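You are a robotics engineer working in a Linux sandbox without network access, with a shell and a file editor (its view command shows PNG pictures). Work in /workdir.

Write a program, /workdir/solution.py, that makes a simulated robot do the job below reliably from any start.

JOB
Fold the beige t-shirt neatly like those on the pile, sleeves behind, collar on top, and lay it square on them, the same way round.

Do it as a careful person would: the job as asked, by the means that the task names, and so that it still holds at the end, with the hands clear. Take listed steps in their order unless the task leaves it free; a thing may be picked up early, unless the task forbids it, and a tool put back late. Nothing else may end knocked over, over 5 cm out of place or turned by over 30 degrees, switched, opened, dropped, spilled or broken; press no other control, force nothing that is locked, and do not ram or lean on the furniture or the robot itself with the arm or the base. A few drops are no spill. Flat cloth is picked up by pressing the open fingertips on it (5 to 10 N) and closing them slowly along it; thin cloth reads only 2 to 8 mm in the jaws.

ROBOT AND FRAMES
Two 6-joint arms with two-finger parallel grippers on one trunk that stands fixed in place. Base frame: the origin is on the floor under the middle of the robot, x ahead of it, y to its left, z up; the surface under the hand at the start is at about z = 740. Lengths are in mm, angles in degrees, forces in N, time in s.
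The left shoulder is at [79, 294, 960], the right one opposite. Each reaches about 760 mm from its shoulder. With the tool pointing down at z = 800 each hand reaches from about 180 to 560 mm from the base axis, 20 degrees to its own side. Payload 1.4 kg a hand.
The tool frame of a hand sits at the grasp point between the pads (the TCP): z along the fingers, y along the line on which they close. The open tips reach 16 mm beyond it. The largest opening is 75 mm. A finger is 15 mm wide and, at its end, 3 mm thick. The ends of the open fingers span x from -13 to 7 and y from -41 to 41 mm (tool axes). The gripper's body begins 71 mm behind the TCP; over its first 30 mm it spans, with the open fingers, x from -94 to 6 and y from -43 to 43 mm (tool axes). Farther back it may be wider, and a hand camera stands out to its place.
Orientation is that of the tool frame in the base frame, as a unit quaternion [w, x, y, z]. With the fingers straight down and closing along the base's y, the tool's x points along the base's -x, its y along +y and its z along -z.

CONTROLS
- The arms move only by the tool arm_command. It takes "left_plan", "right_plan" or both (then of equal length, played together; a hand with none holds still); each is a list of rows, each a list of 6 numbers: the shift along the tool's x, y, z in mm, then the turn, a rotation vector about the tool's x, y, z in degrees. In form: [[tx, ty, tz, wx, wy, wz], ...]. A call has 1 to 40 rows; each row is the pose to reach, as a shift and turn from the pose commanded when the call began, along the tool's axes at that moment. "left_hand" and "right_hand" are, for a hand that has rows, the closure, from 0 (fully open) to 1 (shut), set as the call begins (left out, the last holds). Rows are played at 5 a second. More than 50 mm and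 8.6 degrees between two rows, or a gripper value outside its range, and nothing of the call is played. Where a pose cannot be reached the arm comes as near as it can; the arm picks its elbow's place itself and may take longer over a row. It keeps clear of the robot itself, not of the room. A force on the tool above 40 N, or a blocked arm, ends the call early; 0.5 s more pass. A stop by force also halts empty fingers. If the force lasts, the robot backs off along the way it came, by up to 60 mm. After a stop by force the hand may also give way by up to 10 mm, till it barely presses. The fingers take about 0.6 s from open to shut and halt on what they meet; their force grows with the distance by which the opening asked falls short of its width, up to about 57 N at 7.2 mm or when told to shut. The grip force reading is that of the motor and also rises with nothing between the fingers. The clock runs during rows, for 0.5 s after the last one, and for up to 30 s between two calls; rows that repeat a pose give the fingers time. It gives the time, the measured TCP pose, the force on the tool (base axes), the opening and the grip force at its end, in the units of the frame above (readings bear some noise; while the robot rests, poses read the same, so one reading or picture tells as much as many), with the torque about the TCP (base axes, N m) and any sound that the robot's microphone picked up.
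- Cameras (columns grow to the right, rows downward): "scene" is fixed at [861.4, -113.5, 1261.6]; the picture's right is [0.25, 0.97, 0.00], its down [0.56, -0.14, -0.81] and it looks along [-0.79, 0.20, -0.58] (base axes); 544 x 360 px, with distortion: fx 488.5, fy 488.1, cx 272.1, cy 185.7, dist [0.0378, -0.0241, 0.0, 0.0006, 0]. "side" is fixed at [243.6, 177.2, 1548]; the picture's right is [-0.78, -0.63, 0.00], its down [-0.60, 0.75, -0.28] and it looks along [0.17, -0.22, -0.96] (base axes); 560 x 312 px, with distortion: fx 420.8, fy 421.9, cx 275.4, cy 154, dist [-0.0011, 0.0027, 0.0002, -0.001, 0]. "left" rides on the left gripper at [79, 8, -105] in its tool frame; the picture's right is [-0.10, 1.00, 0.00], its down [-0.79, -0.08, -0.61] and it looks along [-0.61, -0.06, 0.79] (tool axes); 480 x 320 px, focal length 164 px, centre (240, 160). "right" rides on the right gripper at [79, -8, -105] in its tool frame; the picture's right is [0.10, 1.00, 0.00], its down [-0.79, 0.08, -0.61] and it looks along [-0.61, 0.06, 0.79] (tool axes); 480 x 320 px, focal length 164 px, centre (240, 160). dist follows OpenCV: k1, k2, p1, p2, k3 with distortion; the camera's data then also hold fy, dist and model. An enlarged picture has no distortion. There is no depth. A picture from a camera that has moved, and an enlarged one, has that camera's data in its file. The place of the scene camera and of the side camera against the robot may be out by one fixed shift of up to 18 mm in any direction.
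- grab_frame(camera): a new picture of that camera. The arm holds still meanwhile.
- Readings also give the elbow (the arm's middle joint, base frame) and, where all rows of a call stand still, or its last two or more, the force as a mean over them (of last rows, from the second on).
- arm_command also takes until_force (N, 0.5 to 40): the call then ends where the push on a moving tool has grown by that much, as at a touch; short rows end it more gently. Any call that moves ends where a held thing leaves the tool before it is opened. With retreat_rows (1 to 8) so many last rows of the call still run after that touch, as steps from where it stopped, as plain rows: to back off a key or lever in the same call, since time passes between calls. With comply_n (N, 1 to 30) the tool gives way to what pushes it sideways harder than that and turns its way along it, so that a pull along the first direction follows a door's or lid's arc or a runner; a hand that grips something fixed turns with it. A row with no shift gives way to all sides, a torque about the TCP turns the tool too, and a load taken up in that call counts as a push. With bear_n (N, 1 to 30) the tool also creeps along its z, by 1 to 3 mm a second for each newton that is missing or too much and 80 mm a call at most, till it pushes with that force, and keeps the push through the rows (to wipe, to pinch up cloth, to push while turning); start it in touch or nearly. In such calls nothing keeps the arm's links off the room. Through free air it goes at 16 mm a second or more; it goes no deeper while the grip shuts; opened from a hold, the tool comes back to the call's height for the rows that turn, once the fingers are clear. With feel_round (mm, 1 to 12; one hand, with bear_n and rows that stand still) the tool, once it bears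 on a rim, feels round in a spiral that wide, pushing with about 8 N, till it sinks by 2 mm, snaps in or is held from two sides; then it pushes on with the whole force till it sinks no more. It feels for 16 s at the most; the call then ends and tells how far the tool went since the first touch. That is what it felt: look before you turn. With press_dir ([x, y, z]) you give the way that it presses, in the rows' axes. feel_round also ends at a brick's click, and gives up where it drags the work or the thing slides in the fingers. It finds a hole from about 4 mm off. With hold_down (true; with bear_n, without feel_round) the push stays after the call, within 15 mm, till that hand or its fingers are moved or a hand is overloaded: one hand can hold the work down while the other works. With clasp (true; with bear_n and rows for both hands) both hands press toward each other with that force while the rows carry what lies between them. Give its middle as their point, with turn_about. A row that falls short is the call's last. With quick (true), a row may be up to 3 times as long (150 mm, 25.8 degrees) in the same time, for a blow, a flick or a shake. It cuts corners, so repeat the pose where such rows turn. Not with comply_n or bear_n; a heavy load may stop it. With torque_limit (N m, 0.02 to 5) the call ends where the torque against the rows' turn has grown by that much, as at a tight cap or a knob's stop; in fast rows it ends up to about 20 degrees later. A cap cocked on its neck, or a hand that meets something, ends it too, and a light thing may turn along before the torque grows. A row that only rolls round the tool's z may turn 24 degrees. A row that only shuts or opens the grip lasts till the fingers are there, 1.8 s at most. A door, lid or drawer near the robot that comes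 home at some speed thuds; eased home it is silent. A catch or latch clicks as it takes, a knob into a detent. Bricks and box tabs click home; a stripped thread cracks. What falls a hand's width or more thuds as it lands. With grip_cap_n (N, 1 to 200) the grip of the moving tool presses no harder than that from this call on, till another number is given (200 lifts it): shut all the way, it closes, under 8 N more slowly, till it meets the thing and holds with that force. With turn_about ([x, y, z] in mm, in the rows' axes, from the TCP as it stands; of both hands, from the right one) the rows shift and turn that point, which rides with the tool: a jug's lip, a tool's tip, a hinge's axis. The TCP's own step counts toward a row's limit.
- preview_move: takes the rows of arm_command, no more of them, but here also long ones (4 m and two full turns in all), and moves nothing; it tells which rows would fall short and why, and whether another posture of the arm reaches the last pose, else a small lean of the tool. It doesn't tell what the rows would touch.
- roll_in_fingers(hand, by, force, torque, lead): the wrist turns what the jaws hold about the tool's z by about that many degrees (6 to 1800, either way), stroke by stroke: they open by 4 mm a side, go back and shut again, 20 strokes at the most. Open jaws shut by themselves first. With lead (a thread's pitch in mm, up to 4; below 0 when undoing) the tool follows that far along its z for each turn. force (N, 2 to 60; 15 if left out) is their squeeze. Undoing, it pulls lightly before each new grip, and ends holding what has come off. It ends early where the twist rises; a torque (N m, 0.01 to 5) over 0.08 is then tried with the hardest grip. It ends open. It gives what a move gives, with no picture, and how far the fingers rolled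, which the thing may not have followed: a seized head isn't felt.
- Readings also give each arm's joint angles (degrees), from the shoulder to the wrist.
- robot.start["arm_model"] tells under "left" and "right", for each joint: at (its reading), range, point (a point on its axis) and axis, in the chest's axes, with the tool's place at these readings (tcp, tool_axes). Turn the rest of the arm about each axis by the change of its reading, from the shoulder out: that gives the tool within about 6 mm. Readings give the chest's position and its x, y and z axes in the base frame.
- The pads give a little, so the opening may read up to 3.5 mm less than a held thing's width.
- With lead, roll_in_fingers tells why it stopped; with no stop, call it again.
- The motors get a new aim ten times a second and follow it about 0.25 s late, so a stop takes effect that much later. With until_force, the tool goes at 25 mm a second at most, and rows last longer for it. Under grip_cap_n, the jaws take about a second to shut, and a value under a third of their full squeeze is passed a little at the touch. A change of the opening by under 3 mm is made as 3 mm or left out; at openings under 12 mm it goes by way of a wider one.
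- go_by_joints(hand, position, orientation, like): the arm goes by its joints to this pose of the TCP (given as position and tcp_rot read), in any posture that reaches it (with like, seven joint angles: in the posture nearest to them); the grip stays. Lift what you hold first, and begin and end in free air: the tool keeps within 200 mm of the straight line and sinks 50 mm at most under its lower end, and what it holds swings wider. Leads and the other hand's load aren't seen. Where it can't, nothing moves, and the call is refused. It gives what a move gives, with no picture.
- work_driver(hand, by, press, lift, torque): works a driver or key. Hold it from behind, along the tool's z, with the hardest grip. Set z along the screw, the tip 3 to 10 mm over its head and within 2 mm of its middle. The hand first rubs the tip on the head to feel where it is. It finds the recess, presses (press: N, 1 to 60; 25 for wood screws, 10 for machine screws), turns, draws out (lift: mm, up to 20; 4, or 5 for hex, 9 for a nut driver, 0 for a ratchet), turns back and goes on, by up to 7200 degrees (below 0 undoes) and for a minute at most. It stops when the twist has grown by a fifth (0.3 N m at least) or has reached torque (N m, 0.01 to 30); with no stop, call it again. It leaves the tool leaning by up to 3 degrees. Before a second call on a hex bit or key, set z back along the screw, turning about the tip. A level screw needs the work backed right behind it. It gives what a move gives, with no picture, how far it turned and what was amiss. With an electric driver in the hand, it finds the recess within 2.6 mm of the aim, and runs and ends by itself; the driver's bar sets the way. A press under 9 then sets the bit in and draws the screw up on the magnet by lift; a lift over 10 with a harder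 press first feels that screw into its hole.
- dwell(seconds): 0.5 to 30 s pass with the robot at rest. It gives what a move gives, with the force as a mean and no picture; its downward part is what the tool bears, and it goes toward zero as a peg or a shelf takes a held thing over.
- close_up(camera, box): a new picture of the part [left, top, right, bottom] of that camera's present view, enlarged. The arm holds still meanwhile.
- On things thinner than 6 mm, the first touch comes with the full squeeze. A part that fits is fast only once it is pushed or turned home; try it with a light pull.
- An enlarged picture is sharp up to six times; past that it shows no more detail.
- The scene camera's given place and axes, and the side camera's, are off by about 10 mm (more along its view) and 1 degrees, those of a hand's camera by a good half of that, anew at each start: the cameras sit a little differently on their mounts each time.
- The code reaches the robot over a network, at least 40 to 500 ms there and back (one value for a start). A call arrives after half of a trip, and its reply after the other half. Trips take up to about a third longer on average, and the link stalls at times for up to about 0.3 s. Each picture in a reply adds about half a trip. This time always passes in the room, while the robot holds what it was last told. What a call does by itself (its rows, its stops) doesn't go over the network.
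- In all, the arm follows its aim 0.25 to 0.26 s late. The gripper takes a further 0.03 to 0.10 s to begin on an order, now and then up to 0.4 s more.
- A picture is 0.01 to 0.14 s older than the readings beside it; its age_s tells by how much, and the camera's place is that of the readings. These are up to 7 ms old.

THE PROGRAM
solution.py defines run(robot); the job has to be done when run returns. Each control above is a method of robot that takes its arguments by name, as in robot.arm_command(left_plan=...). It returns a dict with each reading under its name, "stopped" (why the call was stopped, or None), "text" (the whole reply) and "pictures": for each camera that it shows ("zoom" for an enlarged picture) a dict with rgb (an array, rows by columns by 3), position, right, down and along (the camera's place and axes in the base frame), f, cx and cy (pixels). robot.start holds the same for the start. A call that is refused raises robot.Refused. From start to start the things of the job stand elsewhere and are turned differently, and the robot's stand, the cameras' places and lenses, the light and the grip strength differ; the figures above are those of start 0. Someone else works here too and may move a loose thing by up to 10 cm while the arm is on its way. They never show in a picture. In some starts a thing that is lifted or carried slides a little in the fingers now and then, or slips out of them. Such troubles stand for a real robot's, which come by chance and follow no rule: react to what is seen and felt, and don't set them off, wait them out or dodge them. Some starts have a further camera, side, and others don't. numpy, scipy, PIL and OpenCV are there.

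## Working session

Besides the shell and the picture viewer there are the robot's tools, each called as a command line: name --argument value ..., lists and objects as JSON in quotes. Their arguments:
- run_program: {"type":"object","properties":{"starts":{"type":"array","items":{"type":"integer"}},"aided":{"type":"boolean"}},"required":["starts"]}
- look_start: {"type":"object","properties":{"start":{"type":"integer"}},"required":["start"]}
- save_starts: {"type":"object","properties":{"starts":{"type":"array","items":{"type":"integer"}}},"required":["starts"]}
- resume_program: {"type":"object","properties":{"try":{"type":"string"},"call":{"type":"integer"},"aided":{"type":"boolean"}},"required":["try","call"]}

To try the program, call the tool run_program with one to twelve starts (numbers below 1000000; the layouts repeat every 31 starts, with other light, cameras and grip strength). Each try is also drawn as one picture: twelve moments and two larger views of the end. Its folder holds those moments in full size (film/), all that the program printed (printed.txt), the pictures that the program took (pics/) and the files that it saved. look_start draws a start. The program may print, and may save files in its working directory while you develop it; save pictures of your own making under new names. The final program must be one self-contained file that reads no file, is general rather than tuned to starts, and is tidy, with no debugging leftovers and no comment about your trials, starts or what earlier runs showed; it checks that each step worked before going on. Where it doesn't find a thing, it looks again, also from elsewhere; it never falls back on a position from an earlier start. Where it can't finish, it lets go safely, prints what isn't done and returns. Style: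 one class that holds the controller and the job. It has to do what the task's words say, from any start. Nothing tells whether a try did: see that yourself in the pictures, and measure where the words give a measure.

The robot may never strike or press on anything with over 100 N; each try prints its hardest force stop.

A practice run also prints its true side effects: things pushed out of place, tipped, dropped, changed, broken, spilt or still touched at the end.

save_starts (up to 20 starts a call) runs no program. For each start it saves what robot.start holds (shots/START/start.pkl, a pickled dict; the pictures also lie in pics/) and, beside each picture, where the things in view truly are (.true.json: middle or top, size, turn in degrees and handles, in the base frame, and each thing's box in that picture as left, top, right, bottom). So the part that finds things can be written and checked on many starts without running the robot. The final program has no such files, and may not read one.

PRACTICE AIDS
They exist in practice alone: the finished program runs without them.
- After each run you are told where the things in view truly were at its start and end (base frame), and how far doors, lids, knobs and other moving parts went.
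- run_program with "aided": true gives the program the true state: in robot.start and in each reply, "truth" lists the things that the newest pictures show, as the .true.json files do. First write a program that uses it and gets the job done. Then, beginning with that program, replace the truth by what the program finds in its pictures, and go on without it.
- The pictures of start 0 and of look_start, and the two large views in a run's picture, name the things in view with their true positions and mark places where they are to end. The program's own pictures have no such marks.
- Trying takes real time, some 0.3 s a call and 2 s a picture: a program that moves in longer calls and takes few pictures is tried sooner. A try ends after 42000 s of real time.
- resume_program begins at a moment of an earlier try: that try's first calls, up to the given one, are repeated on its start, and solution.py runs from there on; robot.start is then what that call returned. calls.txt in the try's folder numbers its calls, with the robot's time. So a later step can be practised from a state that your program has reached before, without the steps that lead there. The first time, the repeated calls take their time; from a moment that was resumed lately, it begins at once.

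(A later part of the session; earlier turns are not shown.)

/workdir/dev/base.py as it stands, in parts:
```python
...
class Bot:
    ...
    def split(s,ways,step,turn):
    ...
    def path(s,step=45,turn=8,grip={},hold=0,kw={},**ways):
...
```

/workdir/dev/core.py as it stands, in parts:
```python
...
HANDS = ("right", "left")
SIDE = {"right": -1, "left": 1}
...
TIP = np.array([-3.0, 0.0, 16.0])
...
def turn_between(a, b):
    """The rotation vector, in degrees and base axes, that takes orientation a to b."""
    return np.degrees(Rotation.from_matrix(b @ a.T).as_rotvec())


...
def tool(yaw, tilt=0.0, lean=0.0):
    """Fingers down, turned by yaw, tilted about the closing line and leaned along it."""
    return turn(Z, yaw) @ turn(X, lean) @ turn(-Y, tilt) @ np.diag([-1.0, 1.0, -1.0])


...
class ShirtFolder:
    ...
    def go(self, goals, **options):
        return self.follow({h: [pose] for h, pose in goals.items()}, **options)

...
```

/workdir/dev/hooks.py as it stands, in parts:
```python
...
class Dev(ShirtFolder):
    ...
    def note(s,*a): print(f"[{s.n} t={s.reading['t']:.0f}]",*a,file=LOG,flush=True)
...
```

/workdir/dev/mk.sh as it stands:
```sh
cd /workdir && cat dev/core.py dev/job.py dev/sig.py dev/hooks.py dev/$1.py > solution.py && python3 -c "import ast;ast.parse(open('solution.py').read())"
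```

run_program --starts '[0,25,6,9,5,12]' --aided true

```text
start 0: the program ran to its end; ended at 112 s after 84 calls; force stops 0; side effects: none; picture: runs/009_start0/film.png
truly, at the start (base frame, mm): beige t-shirt middle [494.0, 53.0, 742.0], its own corners (two of the hem, then the upper outer ends) [[315.0, -168.0, 742.0], [227.0, 153.0, 742.0], [538.0, 327.0, 743.0], [671.0, -160.0, 743.0]], the middle of its top edge [690.0, 107.0, 742.0], 100% lying open; side handle middle [444.0, 470.0, 762.0], turned -75.0 degrees; water pan middle [230.0, 458.0, 772.0], turned -75.0 degrees; lid knob middle [343.0, 499.0, 757.0], turned -75.0 degrees; handle rest middle [438.0, 494.0, 750.0], turned -75.0 degrees; side handle middle [431.0, 518.0, 762.0], turned -75.0 degrees; folded beige t-shirt middle [522.0, -326.0, 771.0], turned -80.0 degrees; folded beige t-shirt middle [523.0, -318.0, 750.0], turned -83.0 degrees
truly, at the end (base frame, mm): beige t-shirt middle [495.0, 54.0, 748.0], its own corners (two of the hem, then the upper outer ends) [[290.0, -50.0, 747.0], [266.0, 63.0, 747.0], [611.0, 15.0, 765.0], [588.0, 102.0, 757.0]], the middle of its top edge [688.0, 112.0, 742.0], 48% lying open; folded beige t-shirt middle [522.0, -326.0, 771.0], turned -80.0 degrees; folded beige t-shirt middle [523.0, -318.0, 750.0], turned -83.0 degrees; side handle middle [444.0, 470.0, 762.0], turned -75.0 degrees; handle rest middle [438.0, 494.0, 750.0], turned -75.0 degrees; lid knob middle [343.0, 499.0, 757.0], turned -75.0 degrees; water pan middle [230.0, 458.0, 772.0], turned -75.0 degrees

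start 25: the program crashed; ended at 107 s after 69 calls; force stops 0; side effects: none; picture: runs/009_start25/film.png
truly, at the start (base frame, mm): beige t-shirt middle [530.0, 89.0, 742.0], its own corners (two of the hem, then the upper outer ends) [[350.0, -133.0, 742.0], [262.0, 188.0, 742.0], [574.0, 363.0, 743.0], [707.0, -124.0, 743.0]], the middle of its top edge [725.0, 142.0, 742.0], 100% lying open; water pan middle [265.0, 493.0, 772.0], turned -75.0 degrees; lid knob middle [378.0, 535.0, 757.0], turned -75.0 degrees; side handle middle [480.0, 505.0, 762.0], turned -75.0 degrees; handle rest middle [473.0, 530.0, 750.0], turned -75.0 degrees; side handle middle [466.0, 554.0, 762.0], turned -75.0 degrees; folded beige t-shirt middle [551.0, -290.0, 771.0], turned -70.0 degrees; folded beige t-shirt middle [550.0, -280.0, 750.0], turned -73.0 degrees
truly, at the end (base frame, mm): beige t-shirt middle [524.0, 134.0, 744.0], its own corners (two of the hem, then the upper outer ends) [[369.0, -80.0, 757.0], [271.0, 189.0, 742.0], [568.0, 384.0, 742.0], [577.0, 174.0, 764.0]], the middle of its top edge [717.0, 174.0, 742.0], 81% lying open; folded beige t-shirt middle [551.0, -290.0, 771.0], turned -70.0 degrees; folded beige t-shirt middle [550.0, -280.0, 750.0], turned -73.0 degrees; water pan middle [265.0, 493.0, 772.0], turned -75.0 degrees; side handle middle [480.0, 505.0, 762.0], turned -75.0 degrees; lid knob middle [378.0, 535.0, 757.0], turned -75.0 degrees; handle rest middle [473.0, 530.0, 750.0], turned -75.0 degrees; side handle middle [466.0, 554.0, 762.0], turned -75.0 degrees
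Traceback (most recent call last):
  File "solution.py", line 568, in run
    for h in HANDS: out.append(b.fold_side(h,**k))
                               ~~~~~~~~~~~^^^^^^^
  File "solution.py", line 489, in fold_side
    self.go({other: self.over(other, 90, 170, 240, -35), hand: (cuff + 110 * Z, axes)}, opening=OPEN)
    ~~~~~~~^^^^^^^^^^^^^^^^^^^^^^^^^^^^^^^^^^^^^^^^^^^^^^^^^^^^^^^^^^^^^^^^^^^^^^^^^^^^^^^^^^^^^^^^^^
  File "solution.py", line 228, in go
    return self.follow({h: [pose] for h, pose in goals.items()}, **options)
           ~~~~~~~~~~~^^^^^^^^^^^^^^^^^^^^^^^^^^^^^^^^^^^^^^^^^^^^^^^^^^^^^
  File "solution.py", line 225, in follow
    return self.play({h: [self.nominal(h, pose) for pose in way] for h, way in ways.items()}, **options)
           ~~~~~~~~~^^^^^^^^^^^^^^^^^^^^^^^^^^^^^^^^^^^^^^^^^^^^^^^^^^^^^^^^^^^^^^^^^^^^^^^^^^^^^^^^^^^^
  File "solution.py", line 215, in play
    self.command(**arguments)
    ~~~~~~~~~~~~^^^^^^^^^^^^^
  File "solution.py", line 531, in command
    super().command(**k); s.n+=1; r=s.reading
    ~~~~~~~~~~~~~~~^^^^^
  File "solution.py", line 189, in command
    self.reading = self.robot.arm_command(**arguments)
                   ~~~~~~~~~~~~~~~~~~~~~~^^^^^^^^^^^^^
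Refused: row 19 steps farther than a row can; nothing moved

start 6: the program ran to its end; ended at 147 s after 84 calls; force stops 0; side effects: none; picture: runs/009_start6/film.png
truly, at the start (base frame, mm): beige t-shirt middle [459.0, 160.0, 742.0], its own corners (two of the hem, then the upper outer ends) [[279.0, -62.0, 742.0], [191.0, 259.0, 742.0], [503.0, 433.0, 743.0], [636.0, -54.0, 743.0]], the middle of its top edge [654.0, 213.0, 742.0], 100% lying open; folded beige t-shirt middle [487.0, -283.0, 771.0], turned -88.0 degrees; folded beige t-shirt middle [489.0, -277.0, 750.0], turned -90.0 degrees; water pan middle [194.0, 564.0, 772.0], turned -75.0 degrees; side handle middle [409.0, 576.0, 762.0], turned -75.0 degrees; lid knob middle [307.0, 605.0, 757.0], turned -75.0 degrees; handle rest middle [402.0, 600.0, 750.0], turned -75.0 degrees; side handle middle [396.0, 624.0, 762.0], turned -75.0 degrees
truly, at the end (base frame, mm): beige t-shirt middle [459.0, 157.0, 748.0], its own corners (two of the hem, then the upper outer ends) [[249.0, 74.0, 747.0], [253.0, 247.0, 743.0], [587.0, 96.0, 752.0], [552.0, 205.0, 753.0]], the middle of its top edge [651.0, 210.0, 742.0], 49% lying open; folded beige t-shirt middle [487.0, -283.0, 771.0], turned -88.0 degrees; folded beige t-shirt middle [489.0, -277.0, 750.0], turned -90.0 degrees; side handle middle [409.0, 576.0, 762.0], turned -75.0 degrees; handle rest middle [402.0, 600.0, 750.0], turned -75.0 degrees; side handle middle [396.0, 624.0, 762.0], turned -75.0 degrees; lid knob middle [307.0, 605.0, 757.0], turned -75.0 degrees

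start 9: the program crashed; ended at 116 s after 68 calls; force stops 0; side effects: none; picture: runs/009_start9/film.png
truly, at the start (base frame, mm): beige t-shirt middle [459.0, 18.0, 742.0], its own corners (two of the hem, then the upper outer ends) [[279.0, -204.0, 742.0], [191.0, 118.0, 742.0], [503.0, 292.0, 743.0], [636.0, -195.0, 743.0]], the middle of its top edge [654.0, 72.0, 742.0], 100% lying open; side handle middle [409.0, 435.0, 762.0], turned -75.0 degrees; lid knob middle [307.0, 464.0, 757.0], turned -75.0 degrees; water pan middle [194.0, 423.0, 772.0], turned -75.0 degrees; handle rest middle [402.0, 459.0, 750.0], turned -75.0 degrees; side handle middle [396.0, 483.0, 762.0], turned -75.0 degrees; folded beige t-shirt middle [471.0, -390.0, 771.0], turned -86.0 degrees; folded beige t-shirt middle [473.0, -384.0, 750.0], turned -89.0 degrees; smoker lid middle [314.0, 611.0, 775.0], turned -75.0 degrees
truly, at the end (base frame, mm): beige t-shirt middle [451.0, 55.0, 745.0], its own corners (two of the hem, then the upper outer ends) [[267.0, -97.0, 754.0], [194.0, 117.0, 742.0], [507.0, 288.0, 742.0], [547.0, 134.0, 758.0]], the middle of its top edge [655.0, 66.0, 742.0], 75% lying open; folded beige t-shirt middle [471.0, -390.0, 771.0], turned -86.0 degrees; folded beige t-shirt middle [473.0, -384.0, 750.0], turned -89.0 degrees; water pan middle [194.0, 423.0, 772.0], turned -75.0 degrees; side handle middle [409.0, 435.0, 762.0], turned -75.0 degrees; lid knob middle [307.0, 464.0, 757.0], turned -75.0 degrees; handle rest middle [402.0, 459.0, 750.0], turned -75.0 degrees; side handle middle [396.0, 483.0, 762.0], turned -75.0 degrees
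Traceback (most recent call last):
  File "solution.py", line 568, in run
    for h in HANDS: out.append(b.fold_side(h,**k))
                               ~~~~~~~~~~~^^^^^^^
  File "solution.py", line 489, in fold_side
    self.go({other: self.over(other, 90, 170, 240, -35), hand: (cuff + 110 * Z, axes)}, opening=OPEN)
    ~~~~~~~^^^^^^^^^^^^^^^^^^^^^^^^^^^^^^^^^^^^^^^^^^^^^^^^^^^^^^^^^^^^^^^^^^^^^^^^^^^^^^^^^^^^^^^^^^
  File "solution.py", line 228, in go
    return self.follow({h: [pose] for h, pose in goals.items()}, **options)
           ~~~~~~~~~~~^^^^^^^^^^^^^^^^^^^^^^^^^^^^^^^^^^^^^^^^^^^^^^^^^^^^^
  File "solution.py", line 225, in follow
    return self.play({h: [self.nominal(h, pose) for pose in way] for h, way in ways.items()}, **options)
                          ~~~~~~~~~~~~^^^^^^^^^
  File "solution.py", line 145, in nominal
    true_tip, true_axes = self.actual(hand, (tip, axes))
                          ~~~~~~~~~~~^^^^^^^^^^^^^^^^^^^
  File "solution.py", line 138, in actual
    tip, axes = self.bent(hand, pose, angles)
                ~~~~~~~~~^^^^^^^^^^^^^^^^^^^^
  File "solution.py", line 127, in bent
    points, directions, _ = self.linkage(hand, pose)
                            ~~~~~~~~~~~~^^^^^^^^^^^^
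  File "solution.py", line 105, in linkage
    base, fingers = self.base[hand], axes[:, 2]
                                     ~~~~^^^^^^
TypeError: 'NoneType' object is not subscriptable

start 5: the program ran to its end; ended at 115 s after 84 calls; force stops 0; side effects: none; picture: runs/009_start5/film.png
truly, at the start (base frame, mm): beige t-shirt middle [459.0, -53.0, 742.0], its own corners (two of the hem, then the upper outer ends) [[279.0, -274.0, 742.0], [191.0, 47.0, 742.0], [503.0, 221.0, 743.0], [636.0, -266.0, 743.0]], the middle of its top edge [654.0, 1.0, 742.0], 100% lying open; water pan middle [194.0, 352.0, 772.0], turned -75.0 degrees; side handle middle [409.0, 364.0, 762.0], turned -75.0 degrees; lid knob middle [307.0, 393.0, 757.0], turned -75.0 degrees; handle rest middle [402.0, 388.0, 750.0], turned -75.0 degrees; side handle middle [396.0, 412.0, 762.0], turned -75.0 degrees; folded beige t-shirt middle [478.0, -476.0, 771.0], turned -73.0 degrees; folded beige t-shirt middle [478.0, -466.0, 750.0], turned -76.0 degrees
truly, at the end (base frame, mm): beige t-shirt middle [460.0, -50.0, 747.0], its own corners (two of the hem, then the upper outer ends) [[258.0, -171.0, 747.0], [229.0, -49.0, 747.0], [581.0, -77.0, 765.0], [539.0, 31.0, 751.0]], the middle of its top edge [654.0, 0.0, 742.0], 52% lying open; folded beige t-shirt middle [478.0, -476.0, 771.0], turned -73.0 degrees; folded beige t-shirt middle [478.0, -466.0, 750.0], turned -76.0 degrees; handle rest middle [402.0, 388.0, 750.0], turned -75.0 degrees; side handle middle [396.0, 412.0, 762.0], turned -75.0 degrees; water pan middle [194.0, 352.0, 772.0], turned -75.0 degrees

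start 12: the program ran to its end; ended at 110 s after 84 calls; force stops 0; side effects: none; picture: runs/009_start12/film.png
truly, at the start (base frame, mm): beige t-shirt middle [494.0, 53.0, 742.0], its own corners (two of the hem, then the upper outer ends) [[315.0, -168.0, 742.0], [227.0, 153.0, 742.0], [538.0, 327.0, 743.0], [671.0, -160.0, 743.0]], the middle of its top edge [690.0, 107.0, 742.0], 100% lying open; side handle middle [444.0, 470.0, 762.0], turned -75.0 degrees; water pan middle [230.0, 458.0, 772.0], turned -75.0 degrees; lid knob middle [343.0, 499.0, 757.0], turned -75.0 degrees; handle rest middle [438.0, 494.0, 750.0], turned -75.0 degrees; folded beige t-shirt middle [506.0, -359.0, 771.0], turned -71.0 degrees; side handle middle [431.0, 518.0, 762.0], turned -75.0 degrees; folded beige t-shirt middle [505.0, -349.0, 750.0], turned -74.0 degrees
truly, at the end (base frame, mm): beige t-shirt middle [496.0, 55.0, 748.0], its own corners (two of the hem, then the upper outer ends) [[288.0, -51.0, 748.0], [264.0, 50.0, 746.0], [612.0, 24.0, 757.0], [608.0, 112.0, 762.0]], the middle of its top edge [687.0, 113.0, 742.0], 50% lying open; folded beige t-shirt middle [506.0, -359.0, 771.0], turned -71.0 degrees; folded beige t-shirt middle [505.0, -349.0, 750.0], turned -74.0 degrees; side handle middle [444.0, 470.0, 762.0], turned -75.0 degrees; handle rest middle [438.0, 494.0, 750.0], turned -75.0 degrees; side handle middle [431.0, 518.0, 762.0], turned -75.0 degrees; lid knob middle [343.0, 499.0, 757.0], turned -75.0 degrees; water pan middle [230.0, 458.0, 772.0], turned -75.0 degrees
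```

```bash
cd /workdir && for s in 0 25 6 9 5 12; do echo == $s; sed 's/np.float64//g; s/array//g' runs/009_start$s/log.txt | cut -c1-330; done; ls runs/009_start0; cat > dev/tile.py <<'E'
import sys,cv2,numpy as np,os
out,cols,sc=sys.argv[1],int(sys.argv[2]),float(sys.argv[3]); ims=[]
for f in sys.argv[4:]:
    im=cv2.imread(f); im=cv2.resize(im,None,fx=sc,fy=sc,interpolation=cv2.INTER_AREA if sc<1 else cv2.INTER_CUBIC)
    cv2.putText(im,f.split('start')[-1].split('/')[0]+' '+os.path.basename(f)[:-4],(4,14),0,0.45,(0,255,255),1); ims.append(im)
h=max(i.shape[0] for i in ims); w=max(i.shape[1] for i in ims)
ims=[np.pad(i,((0,h-i.shape[0]),(0,w-i.shape[1]),(0,0))) for i in ims]
while len(ims)%cols: ims.append(ims[0]*0)
cv2.imwrite(out,np.vstack([np.hstack(ims[i:i+cols]) for i in range(0,len(ims),cols)]))
E
python3 dev/tile.py dev/a.png 5 0.72 runs/009_start{0,6,5,12,25,9}/*top_right.png runs/009_start{0,6,5,12}/*top_left.png
```

```text
== 0
[52 t=74] calibrated [262.6  -8.   16. ] [(1.0), (1.0), (1.0), (1.0), (1.0), (1.0), (1.0), (1.0), (1.0), (1.0), (1.0), (1.0), (1.0), (1.0), (1.0), (1.0), (1.0), (1.0), (1.0), (1.0), (1.0), (1.0)] {'right': ([ 0. , -0.6,  1.8, -1. ,  0.5, -1. ,  0.2,  0.1, -3.4, -3. , -0.2,  1.5, -1. ,  2.1, -4.1,  0.5,  1.3,  1.2, -1.8, -1.3]), 
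[52 t=74] TRUTH start hemR,hemL,cuffL,cuffR [[6, -168], [10, 165], [357, 246], [351, -258]] neck [443, -7] top 8.0
[55 t=84] near fit [-2.8  4.3 -0. ] 123
[57 t=87] pressed {'right': (([-2.3, -1. ,  4.3]), [-6.3, -3.8, 10.4])}
[59 t=88] shut {'right': (([-1.2,  4.9,  4.9]), 2.2)}
[61 t=88] watch [-0.7  0.  -0.2] [ 1.2 -0.3 -1.2] 181 237
[61 t=88] TRUTH pinched hemR,hemL,cuffL,cuffR [[6, -168], [9, 164], [357, 247], [358, -244]] neck [440, -8] top 14.0
[62 t=93] end [343.   42.6] 22.962433630342844 1.8 [ 0.6  0.4 -0.7]
[68 t=97] refit [263.2  -8.6  14.6] 353
[68 t=97] TRUTH folded hemR,hemL,cuffL,cuffR [[13, -46], [10, 165], [357, 248], [339, 70]] neck [440, -7] top 28.0
[71 t=101] near fit [ 0.1  0.5 -0. ] 137
[73 t=102] pressed {'left': (([-3.2,  0.2,  1.1]), [-2.3, -0.1, 8.1])}
[75 t=104] shut {'left': (([-0.5, -3. ,  1.2]), 2.9)}
[77 t=104] watch [ 1.7 -0.8 -0.1] [ 1.7 -0.1  2. ] 75 105
[77 t=104] TRUTH pinched hemR,hemL,cuffL,cuffR [[12, -47], [10, 164], [355, 229], [340, 71]] neck [440, -5] top 27.0
[78 t=108] end [339.6 -43.5] 18.430975479219455 2.9 [ 0.3 -0.1 -0.9]
[84 t=112] refit [265.3  -3.7  16.4] 43
[84 t=112] TRUTH folded hemR,hemL,cuffL,cuffR [[11, -51], [19, 64], [337, -80], [339, 10]] neck [438, -8] top 31.0
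== 25
[52 t=80] calibrated [300.2  26.2  15.6] [(1.0), (1.0), (1.0), (1.0), (1.0), (1.0), (1.0), (1.0), (1.0), (1.0), (1.0), (1.0), (1.0), (1.0), (1.0), (1.0), (1.0), (1.0), (1.0), (1.0), (1.0), (1.0)] {'right': ([-0.1, -0.3, -0.3,  4.5, -0.6, -4.5, -0.1,  0.5,  7.3, -3.1, -2.2,  3.9,  2.4,  0.9,  0. ,  0.8, -7.3, -2.3,  1.3, -3.5]), 
[52 t=80] TRUTH start hemR,hemL,cuffL,cuffR [[5, -167], [7, 166], [354, 251], [351, -254]] neck [440, -3] top 8.0
[55 t=92] near fit [-5.2  3.5  0. ] 127
[57 t=95] pressed {'right': (([-4.4, -2.6,  1.2]), [3.1, 0.0, 9.6])}
[59 t=96] shut {'right': (([-4.7,  1.2,  1.4]), 2.7)}
[61 t=96] watch [-1.7 -0.6  0. ] [ 0.7  0.2 -1.6] 207 184
[61 t=96] TRUTH pinched hemR,hemL,cuffL,cuffR [[6, -167], [7, 167], [355, 249], [352, -242]] neck [437, -4] top 14.0
[62 t=101] end [327.2  52.1] 7.499675802706861 2.5 [ 0.6  0.5 -0.6]
[66 t=105]    .. None ["right hand out of reach, approached as far as the arm can: row 9 (row 9: the arm can't take that pose from this posture; short by 21.0 mm and 6.0 degrees)"]
[68 t=105] refit [606.7 143.1  74.2] 119
[68 t=105] TRUTH folded hemR,hemL,cuffL,cuffR [[-279, 168], [-47, 336], [221, 103], [22, 37]] neck [60, -98] top 24.0
== 6
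[52 t=94] calibrated [234.2  98.6  16.2] [(1.0), (1.0), (1.0), (1.0), (1.0), (1.0), (1.0), (1.0), (1.0), (1.0), (1.0), (1.0), (1.0), (1.0), (1.0), (1.0), (1.0), (1.0), (1.0), (1.0), (1.0), (1.0)] {'right': ([ -0.4,  -2.2,   2.3,  -2.3,   2.1,  -4.2,   0.1,   0.3,  -3.2,  -0.5,  -4.7,   1.4,   5.4,  -0.2,  -3.4,   2.7, -10.8,  -0
[52 t=94] TRUTH start hemR,hemL,cuffL,cuffR [[-2, -167], [3, 166], [351, 246], [343, -259]] neck [435, -7] top 8.0
[55 t=106] near fit [-0.1  3.  -0. ] 121
[57 t=110] pressed {'right': (([-1.6, -1.9,  3.3]), [-9.0, -5.3, 8.4])}
[59 t=112] shut {'right': (([-0.5, 11.9,  4.1]), 2.1)}
[61 t=112] watch [-1.1 -1.4  0. ] [ 2.  -0.6 -0.8] 181 170
[61 t=112] TRUTH pinched hemR,hemL,cuffL,cuffR [[-2, -168], [3, 166], [350, 247], [349, -242]] neck [432, -7] top 14.0
[62 t=118] end [344.4  44.5] 20.927332857853685 1.7 [ 0.6  0.6 -0.5]
[68 t=123] refit [234.   96.3  14.7] 332
[68 t=123] TRUTH folded hemR,hemL,cuffL,cuffR [[9, -25], [3, 166], [353, 245], [331, 58]] neck [428, -4] top 31.0
[71 t=129] near fit [-0.1 -0.4 -0. ] 134
[73 t=132] pressed {'left': (([-2.6, -0.4,  2.3]), [0.2, 0.2, 7.8])}
[75 t=134] shut {'left': (([ 1.6, -8.3,  2.6]), 2.9)}
[77 t=134] watch [2.6 1.6 1.2] [-0.3  0.1 -0.1] 103 101
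[77 t=134] TRUTH pinched hemR,hemL,cuffL,cuffR [[9, -26], [3, 166], [350, 242], [335, 66]] neck [432, 5] top 31.0
[78 t=140] end [342.8 -46.5] 24.598688495829606 2.9 [ 0.2 -0.  -1. ]
[84 t=145] refit [233.4 110.3  16.2] 67
[84 t=145] TRUTH folded hemR,hemL,cuffL,cuffR [[5, -39], [57, 126], [336, -112], [332, 2]] neck [429, -21] top 29.0
== 9
[52 t=88] calibrated [219.9 -44.3  16.1] [(1.0), (0.5), (1.0), (1.0), (0.99), (1.0), (1.0), (1.0), (0.98), (1.0), (1.0), (1.0), (0.98), (1.0), (1.0), (1.0), (0.93), (0.87), (1.0), (1.0), (1.0), (1.0)] {'right': ([  0.2,  -1.2,   2.9,   4. ,  -2.9,  -2.6,  -0.1,   0.7,   3.1, -10.5,  -0.5,   3.2,   3.1,  -7.7,  -1.8,   3.5,  -2.6
[52 t=88] TRUTH start hemR,hemL,cuffL,cuffR [[13, -170], [17, 164], [365, 245], [358, -260]] neck [449, -8] top 8.0
[55 t=100] near fit [-6.6 -1.1  0. ] 129
[57 t=103] pressed {'right': (([-3.7, -1.1,  3. ]), [5.8, 0.6, 9.2])}
[59 t=104] shut {'right': (([-4.7, 12.2,  3.5]), 2.9)}
[61 t=104] watch [ 0.5  0.5 -0.1] [ 1.7 -0.8 -0.4] 252 179
[61 t=104] TRUTH pinched hemR,hemL,cuffL,cuffR [[13, -169], [17, 164], [365, 244], [363, -241]] neck [447, -10] top 15.0
[62 t=110] end [339.6  42.6] 19.391937332476346 2.7 [ 0.4  0.3 -0.9]
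[68 t=115] refit [719.2 209.2 149.7] 110
[68 t=115] TRUTH folded hemR,hemL,cuffL,cuffR [[235, 493], [407, 345], [223, 39], [111, 152]] neck [-17, 156] top 30.0
== 5
[52 t=76] calibrated [ 238.6 -118.8   15.9] [(1.0), (1.0), (1.0), (1.0), (1.0), (1.0), (1.0), (1.0), (1.0), (1.0), (0.86), (1.0), (1.0), (0.99), (1.0), (1.0), (0.97), (0.91), (1.0), (1.0), (1.0), (1.0)] {'right': ([ 0.7, -0.6,  1.1, -2.7, -2.2, -4.8,  0.1,  0.1, -7.7, -3.5, -3. ,  0.7,  3.2,  2.1,  0.2, -0.2, -1. , -1.5, -1.9, -
[52 t=76] TRUTH start hemR,hemL,cuffL,cuffR [[-4, -160], [-1, 173], [347, 255], [342, -250]] neck [432, 2] top 8.0
[55 t=86] near fit [-2.2  3.  -0. ] 130
[57 t=88] pressed {'right': (([-6.1, -1.3,  3.8]), [6.0, -0.3, 9.8])}
[59 t=90] shut {'right': (([-3.3,  3.8,  4. ]), 2.0)}
[61 t=90] watch [-0.   0.3 -0.1] [ 1.8 -0.7 -1.5] 237 195
[61 t=90] TRUTH pinched hemR,hemL,cuffL,cuffR [[-4, -160], [-1, 172], [347, 254], [337, -228]] neck [429, 0] top 13.0
[62 t=95] end [342.   44.4] 19.64707426250368 2.0 [ 0.4  0.2 -0.9]
[68 t=98] refit [ 240.  -119.1   14.3] 352
[68 t=98] TRUTH folded hemR,hemL,cuffL,cuffR [[1, -56], [-1, 172], [347, 253], [329, 68]] neck [429, 0] top 25.0
[71 t=102] near fit [-2.1 -1.7  0. ] 128
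[73 t=104] pressed {'left': (([-3.5,  1.3,  0.2]), [2.4, 0.3, 8.0])}
[75 t=106] shut {'left': (([ 0.9, -1.5, -0. ]), 2.0)}
[77 t=106] watch [-0.2 -0.4 -0.2] [0.7 0.6 1.2] 84 92
[77 t=106] TRUTH pinched hemR,hemL,cuffL,cuffR [[2, -56], [-1, 171], [342, 241], [329, 71]] neck [430, 4] top 25.0
[78 t=110] end [342.2 -46.5] 23.39595592918397 1.7 [ 0.5 -0.3 -0.8]
[84 t=115] refit [ 238.7 -107.2   14.1] 57
[84 t=115] TRUTH folded hemR,hemL,cuffL,cuffR [[3, -67], [5, 59], [339, -54], [325, 61]] neck [429, 3] top 31.0
== 12
[52 t=72] calibrated [257.2  -4.6  16. ] [(1.0), (1.0), (1.0), (1.0), (1.0), (1.0), (1.0), (1.0), (1.0), (1.0), (1.0), (1.0), (1.0), (0.99), (1.0), (1.0), (1.0), (1.0), (1.0), (1.0), (1.0), (1.0)] {'right': ([ 0.5, -1.4,  2.5,  0.6,  0.5,  3.8, -0. ,  0.3,  0.1, -3.6, -0.3,  1.3, -1. ,  0.3, -1.8, -1.8, -2.8, -1.2, -1.3, -2. ]),
[52 t=72] TRUTH start hemR,hemL,cuffL,cuffR [[11, -173], [14, 160], [361, 242], [355, -263]] neck [447, -12] top 8.0
[55 t=83] near fit [-0.4  4.3 -0. ] 125
[57 t=86] pressed {'right': (([-1.3, -1.6,  4. ]), [7.3, 2.2, 9.8])}
[59 t=87] shut {'right': (([-1.9,  2.7,  3.6]), 1.9)}
[61 t=87] watch [ 0.5 -0.9  0.1] [ 1.8 -0.6 -1.6] 228 196
[61 t=87] TRUTH pinched hemR,hemL,cuffL,cuffR [[10, -172], [14, 160], [361, 241], [362, -249]] neck [444, -12] top 13.0
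[62 t=92] end [343.   40.9] 19.699458331404344 1.9 [ 0.6  0.4 -0.7]
[68 t=95] refit [258.7  -6.1  14.4] 391
[68 t=95] TRUTH folded hemR,hemL,cuffL,cuffR [[13, -50], [15, 160], [362, 242], [364, 41]] neck [444, -12] top 34.0
[71 t=99] near fit [-0.7  1.5 -0. ] 119
[73 t=100] pressed {'left': (([-3.6,  1.6, -0.3]), [2.2, -0.6, 5.7])}
[75 t=102] shut {'left': (([-3.5,  0.4, -0.3]), 2.5)}
[77 t=102] watch [ 0.8  0.1 -0.3] [2.  0.  2.6] 97 101
[77 t=102] TRUTH pinched hemR,hemL,cuffL,cuffR [[13, -51], [15, 160], [358, 223], [362, 42]] neck [443, -12] top 34.0
[78 t=106] end [344.8 -47.4] 25.52916365326041 2.5 [ 0.4 -0.2 -0.9]
[84 t=109] refit [261.1  -2.5  16.5] 50
[84 t=109] TRUTH folded hemR,hemL,cuffL,cuffR [[12, -54], [18, 50], [344, -74], [365, 11]] neck [441, -10] top 29.0
calls.txt
d01_top_flat.png
d02_pressed_right.png
d03_shut_right.png
d04_end_right.png
d05_end_left.png
d06_top_right.png
d07_pressed_left.png
d08_shut_left.png
d09_end_right.png
d10_end_left.png
d11_top_left.png
film
film.png
log.txt
pics
printed.txt
solution.py
state.pkl
```

View /workdir/dev/a.png

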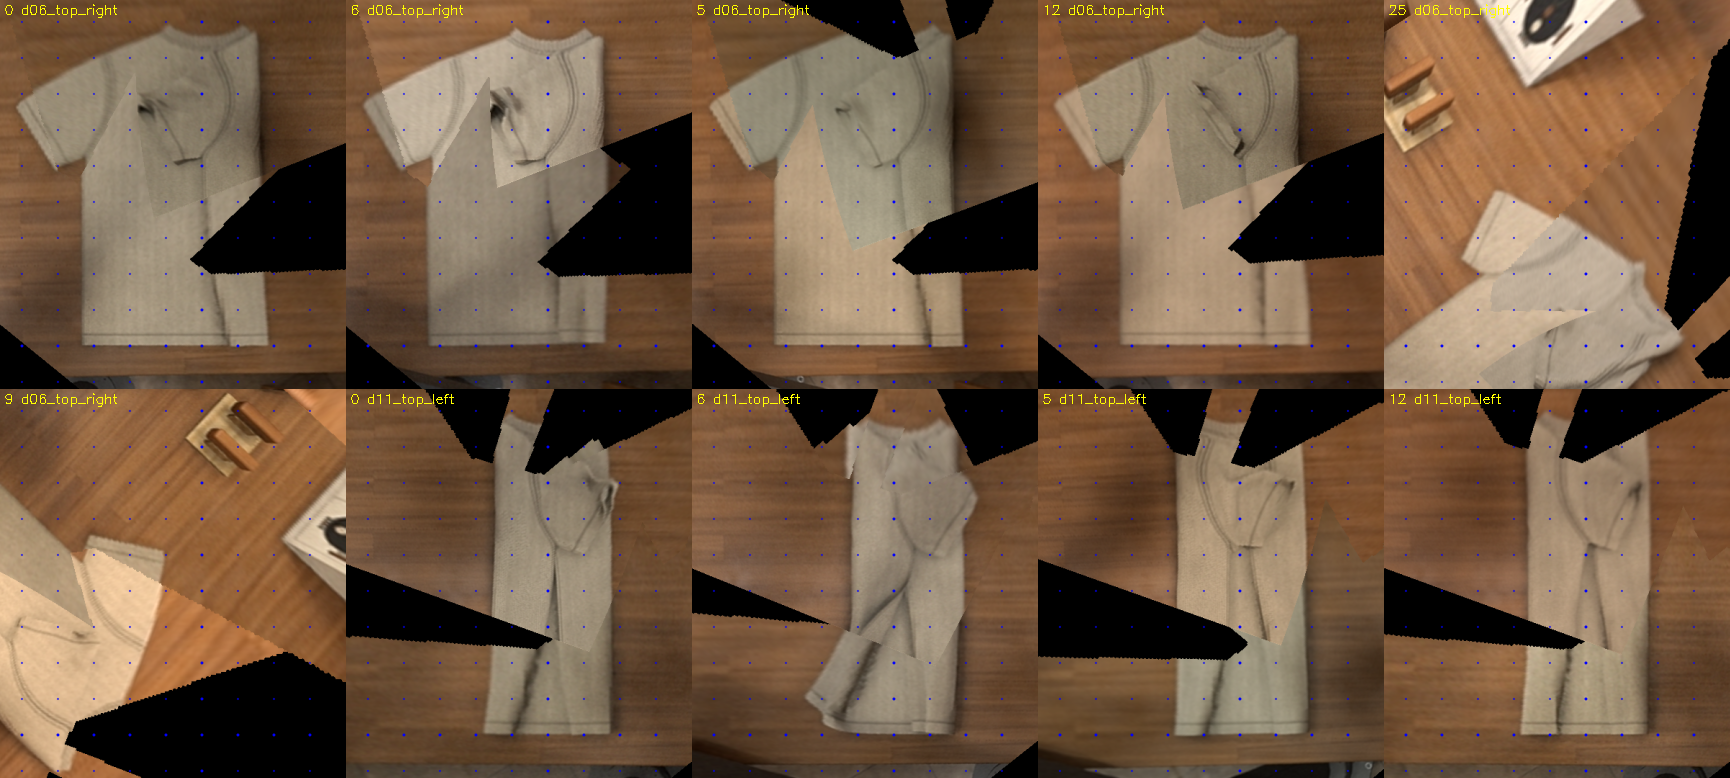

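```bash
cd /workdir && cat > dev/e7.py <<'E'
def run(robot):
    b=Dev(robot)
    b.go({h:(np.array([300,SIDE[h]*450,960.]),tool(0)) for h in HANDS})
    def prev(ways):
        k={}
        for h,way in ways.items():
            tip,axes=b.sent[h]; k[h+'_plan']=[np.r_[axes.T@(p-r@TIP-tip)+TIP,axes.T@turn_between(axes,r)].tolist() for p,r in way]
        return robot.preview_move(**k)['text']
    first=True
    for yaw,tilt,y in ((60,0,60),(60,20,150),(60,35,250),(90,0,60),(90,20,150),(105,20,150),(105,0,-100),(45,20,150),(15,0,-100),(-75,0,-100),(75,20,150)):
        R=tool(yaw,tilt); xs=list(range(290,150,-10))
        t=prev({'right':[(np.array([300,y,900.]),R)]+[(np.array([x,y,740.]),R) for x in xs]})
        b.note(yaw,tilt,y,t[:600])
E
sh dev/mk.sh e7; python3 dev/tile.py dev/a.png 4 0.9 runs/009_start{0,6,25}/d0[2-5]*.png
```

```text
(no output)
```

run_program --starts '[6]'

```text
start 6: the program ran to its end; ended at 7 s after 12 calls; force stops 0; side effects: none; picture: runs/010_start6/film.png
truly, at the start (base frame, mm): beige t-shirt middle [459.0, 160.0, 742.0], its own corners (two of the hem, then the upper outer ends) [[279.0, -62.0, 742.0], [191.0, 259.0, 742.0], [503.0, 433.0, 743.0], [636.0, -54.0, 743.0]], the middle of its top edge [654.0, 213.0, 742.0], 100% lying open; folded beige t-shirt middle [487.0, -283.0, 771.0], turned -88.0 degrees; folded beige t-shirt middle [489.0, -277.0, 750.0], turned -90.0 degrees; water pan middle [194.0, 564.0, 772.0], turned -75.0 degrees; side handle middle [409.0, 576.0, 762.0], turned -75.0 degrees; lid knob middle [307.0, 605.0, 757.0], turned -75.0 degrees; handle rest middle [402.0, 600.0, 750.0], turned -75.0 degrees; side handle middle [396.0, 624.0, 762.0], turned -75.0 degrees
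truly, at the end (base frame, mm): beige t-shirt middle [459.0, 160.0, 742.0], its own corners (two of the hem, then the upper outer ends) [[279.0, -62.0, 742.0], [191.0, 259.0, 742.0], [503.0, 433.0, 743.0], [636.0, -54.0, 743.0]], the middle of its top edge [654.0, 213.0, 742.0], 100% lying open; lid knob middle [307.0, 605.0, 757.0], turned -75.0 degrees; water pan middle [194.0, 564.0, 772.0], turned -75.0 degrees; side handle middle [409.0, 576.0, 762.0], turned -75.0 degrees; side handle middle [396.0, 624.0, 762.0], turned -75.0 degrees; handle rest middle [402.0, 600.0, 750.0], turned -75.0 degrees; folded beige t-shirt middle [487.0, -283.0, 771.0], turned -88.0 degrees; folded beige t-shirt middle [489.0, -277.0, 750.0], turned -90.0 degrees; fire door middle [112.0, 700.0, 784.0], turned -75.0 degrees; smoker lid middle [314.0, 752.0, 775.0], turned -75.0 degrees
```

```bash
cd /workdir && cut -c1-520 runs/010_start6/log.txt
```

```text
[1 t=3] 60 0 60 right hand would fall short: row 9, 10, 11, 12, 13, 14, 15 (row 9: the arm would meet the robot's body; short by 4.0 mm and 0.0 degrees; no clear posture reaches the last pose from here)
[1 t=3] 60 20 150 right hand would fall short: row 8, 9, 10, 11, 12, 13, 14, 15 (row 8: the arm would meet the robot's body; short by 8.0 mm and 0.0 degrees; no clear posture reaches the last pose from here)
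[1 t=3] 60 35 250 right hand would fall short: row 7, 8, 9, 10, 11, 12, 13, 14, 15 (row 7: the arm would meet the robot's body; short by 8.0 mm and 0.0 degrees; no clear posture reaches the last pose from here)
[1 t=3] 90 0 60 right hand would fall short: row 9, 10, 11, 12, 13, 14, 15 (row 9: the arm would meet the robot's body; short by 8.0 mm and 0.0 degrees; no clear posture reaches the last pose from here)
[1 t=3] 90 20 150 right hand would fall short: row 9, 10, 11, 12, 13, 14, 15 (row 9: the arm would meet the robot's body; short by 8.0 mm and 0.0 degrees; no clear posture reaches the last pose from here)
[1 t=3] 105 20 150 right hand would fall short: row 8, 9, 10, 11, 12, 13, 14, 15 (row 8: the arm would meet the robot's body; short by 10.0 mm and 0.0 degrees; no clear posture reaches the last pose from here)
[1 t=3] 105 0 -100 right hand would fall short: row 7, 8, 9, 10, 11, 12, 13, 14, 15 (row 7: the arm would meet the robot's body; short by 7.0 mm and 0.0 degrees; no clear posture reaches the last pose from here)
[1 t=3] 45 20 150 right hand would fall short: row 5, 6, 7, 8, 9, 10, 11, 12, 13, 14, 15 (row 5: the arm would meet the robot's body; short by 9.0 mm and 0.0 degrees; no clear posture reaches the last pose from here)
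[1 t=3] 15 0 -100 right hand would fall short: row 13, 14, 15 (row 13: the arm would meet the robot's body; short by 10.0 mm and 0.0 degrees; no clear posture reaches the last pose from here)
[1 t=3] -75 0 -100 right hand would fall short: row 9, 10, 11, 12, 13, 14, 15 (row 9: the arm would meet the robot's body; short by 7.0 mm and 0.0 degrees; no clear posture reaches the last pose from here)
[1 t=3] 75 20 150 right hand would fall short: row 8, 9, 10, 11, 12, 13, 14, 15 (row 8: the arm would meet the robot's body; short by 4.0 mm and 0.0 degrees; no clear posture reaches the last pose from here)
```

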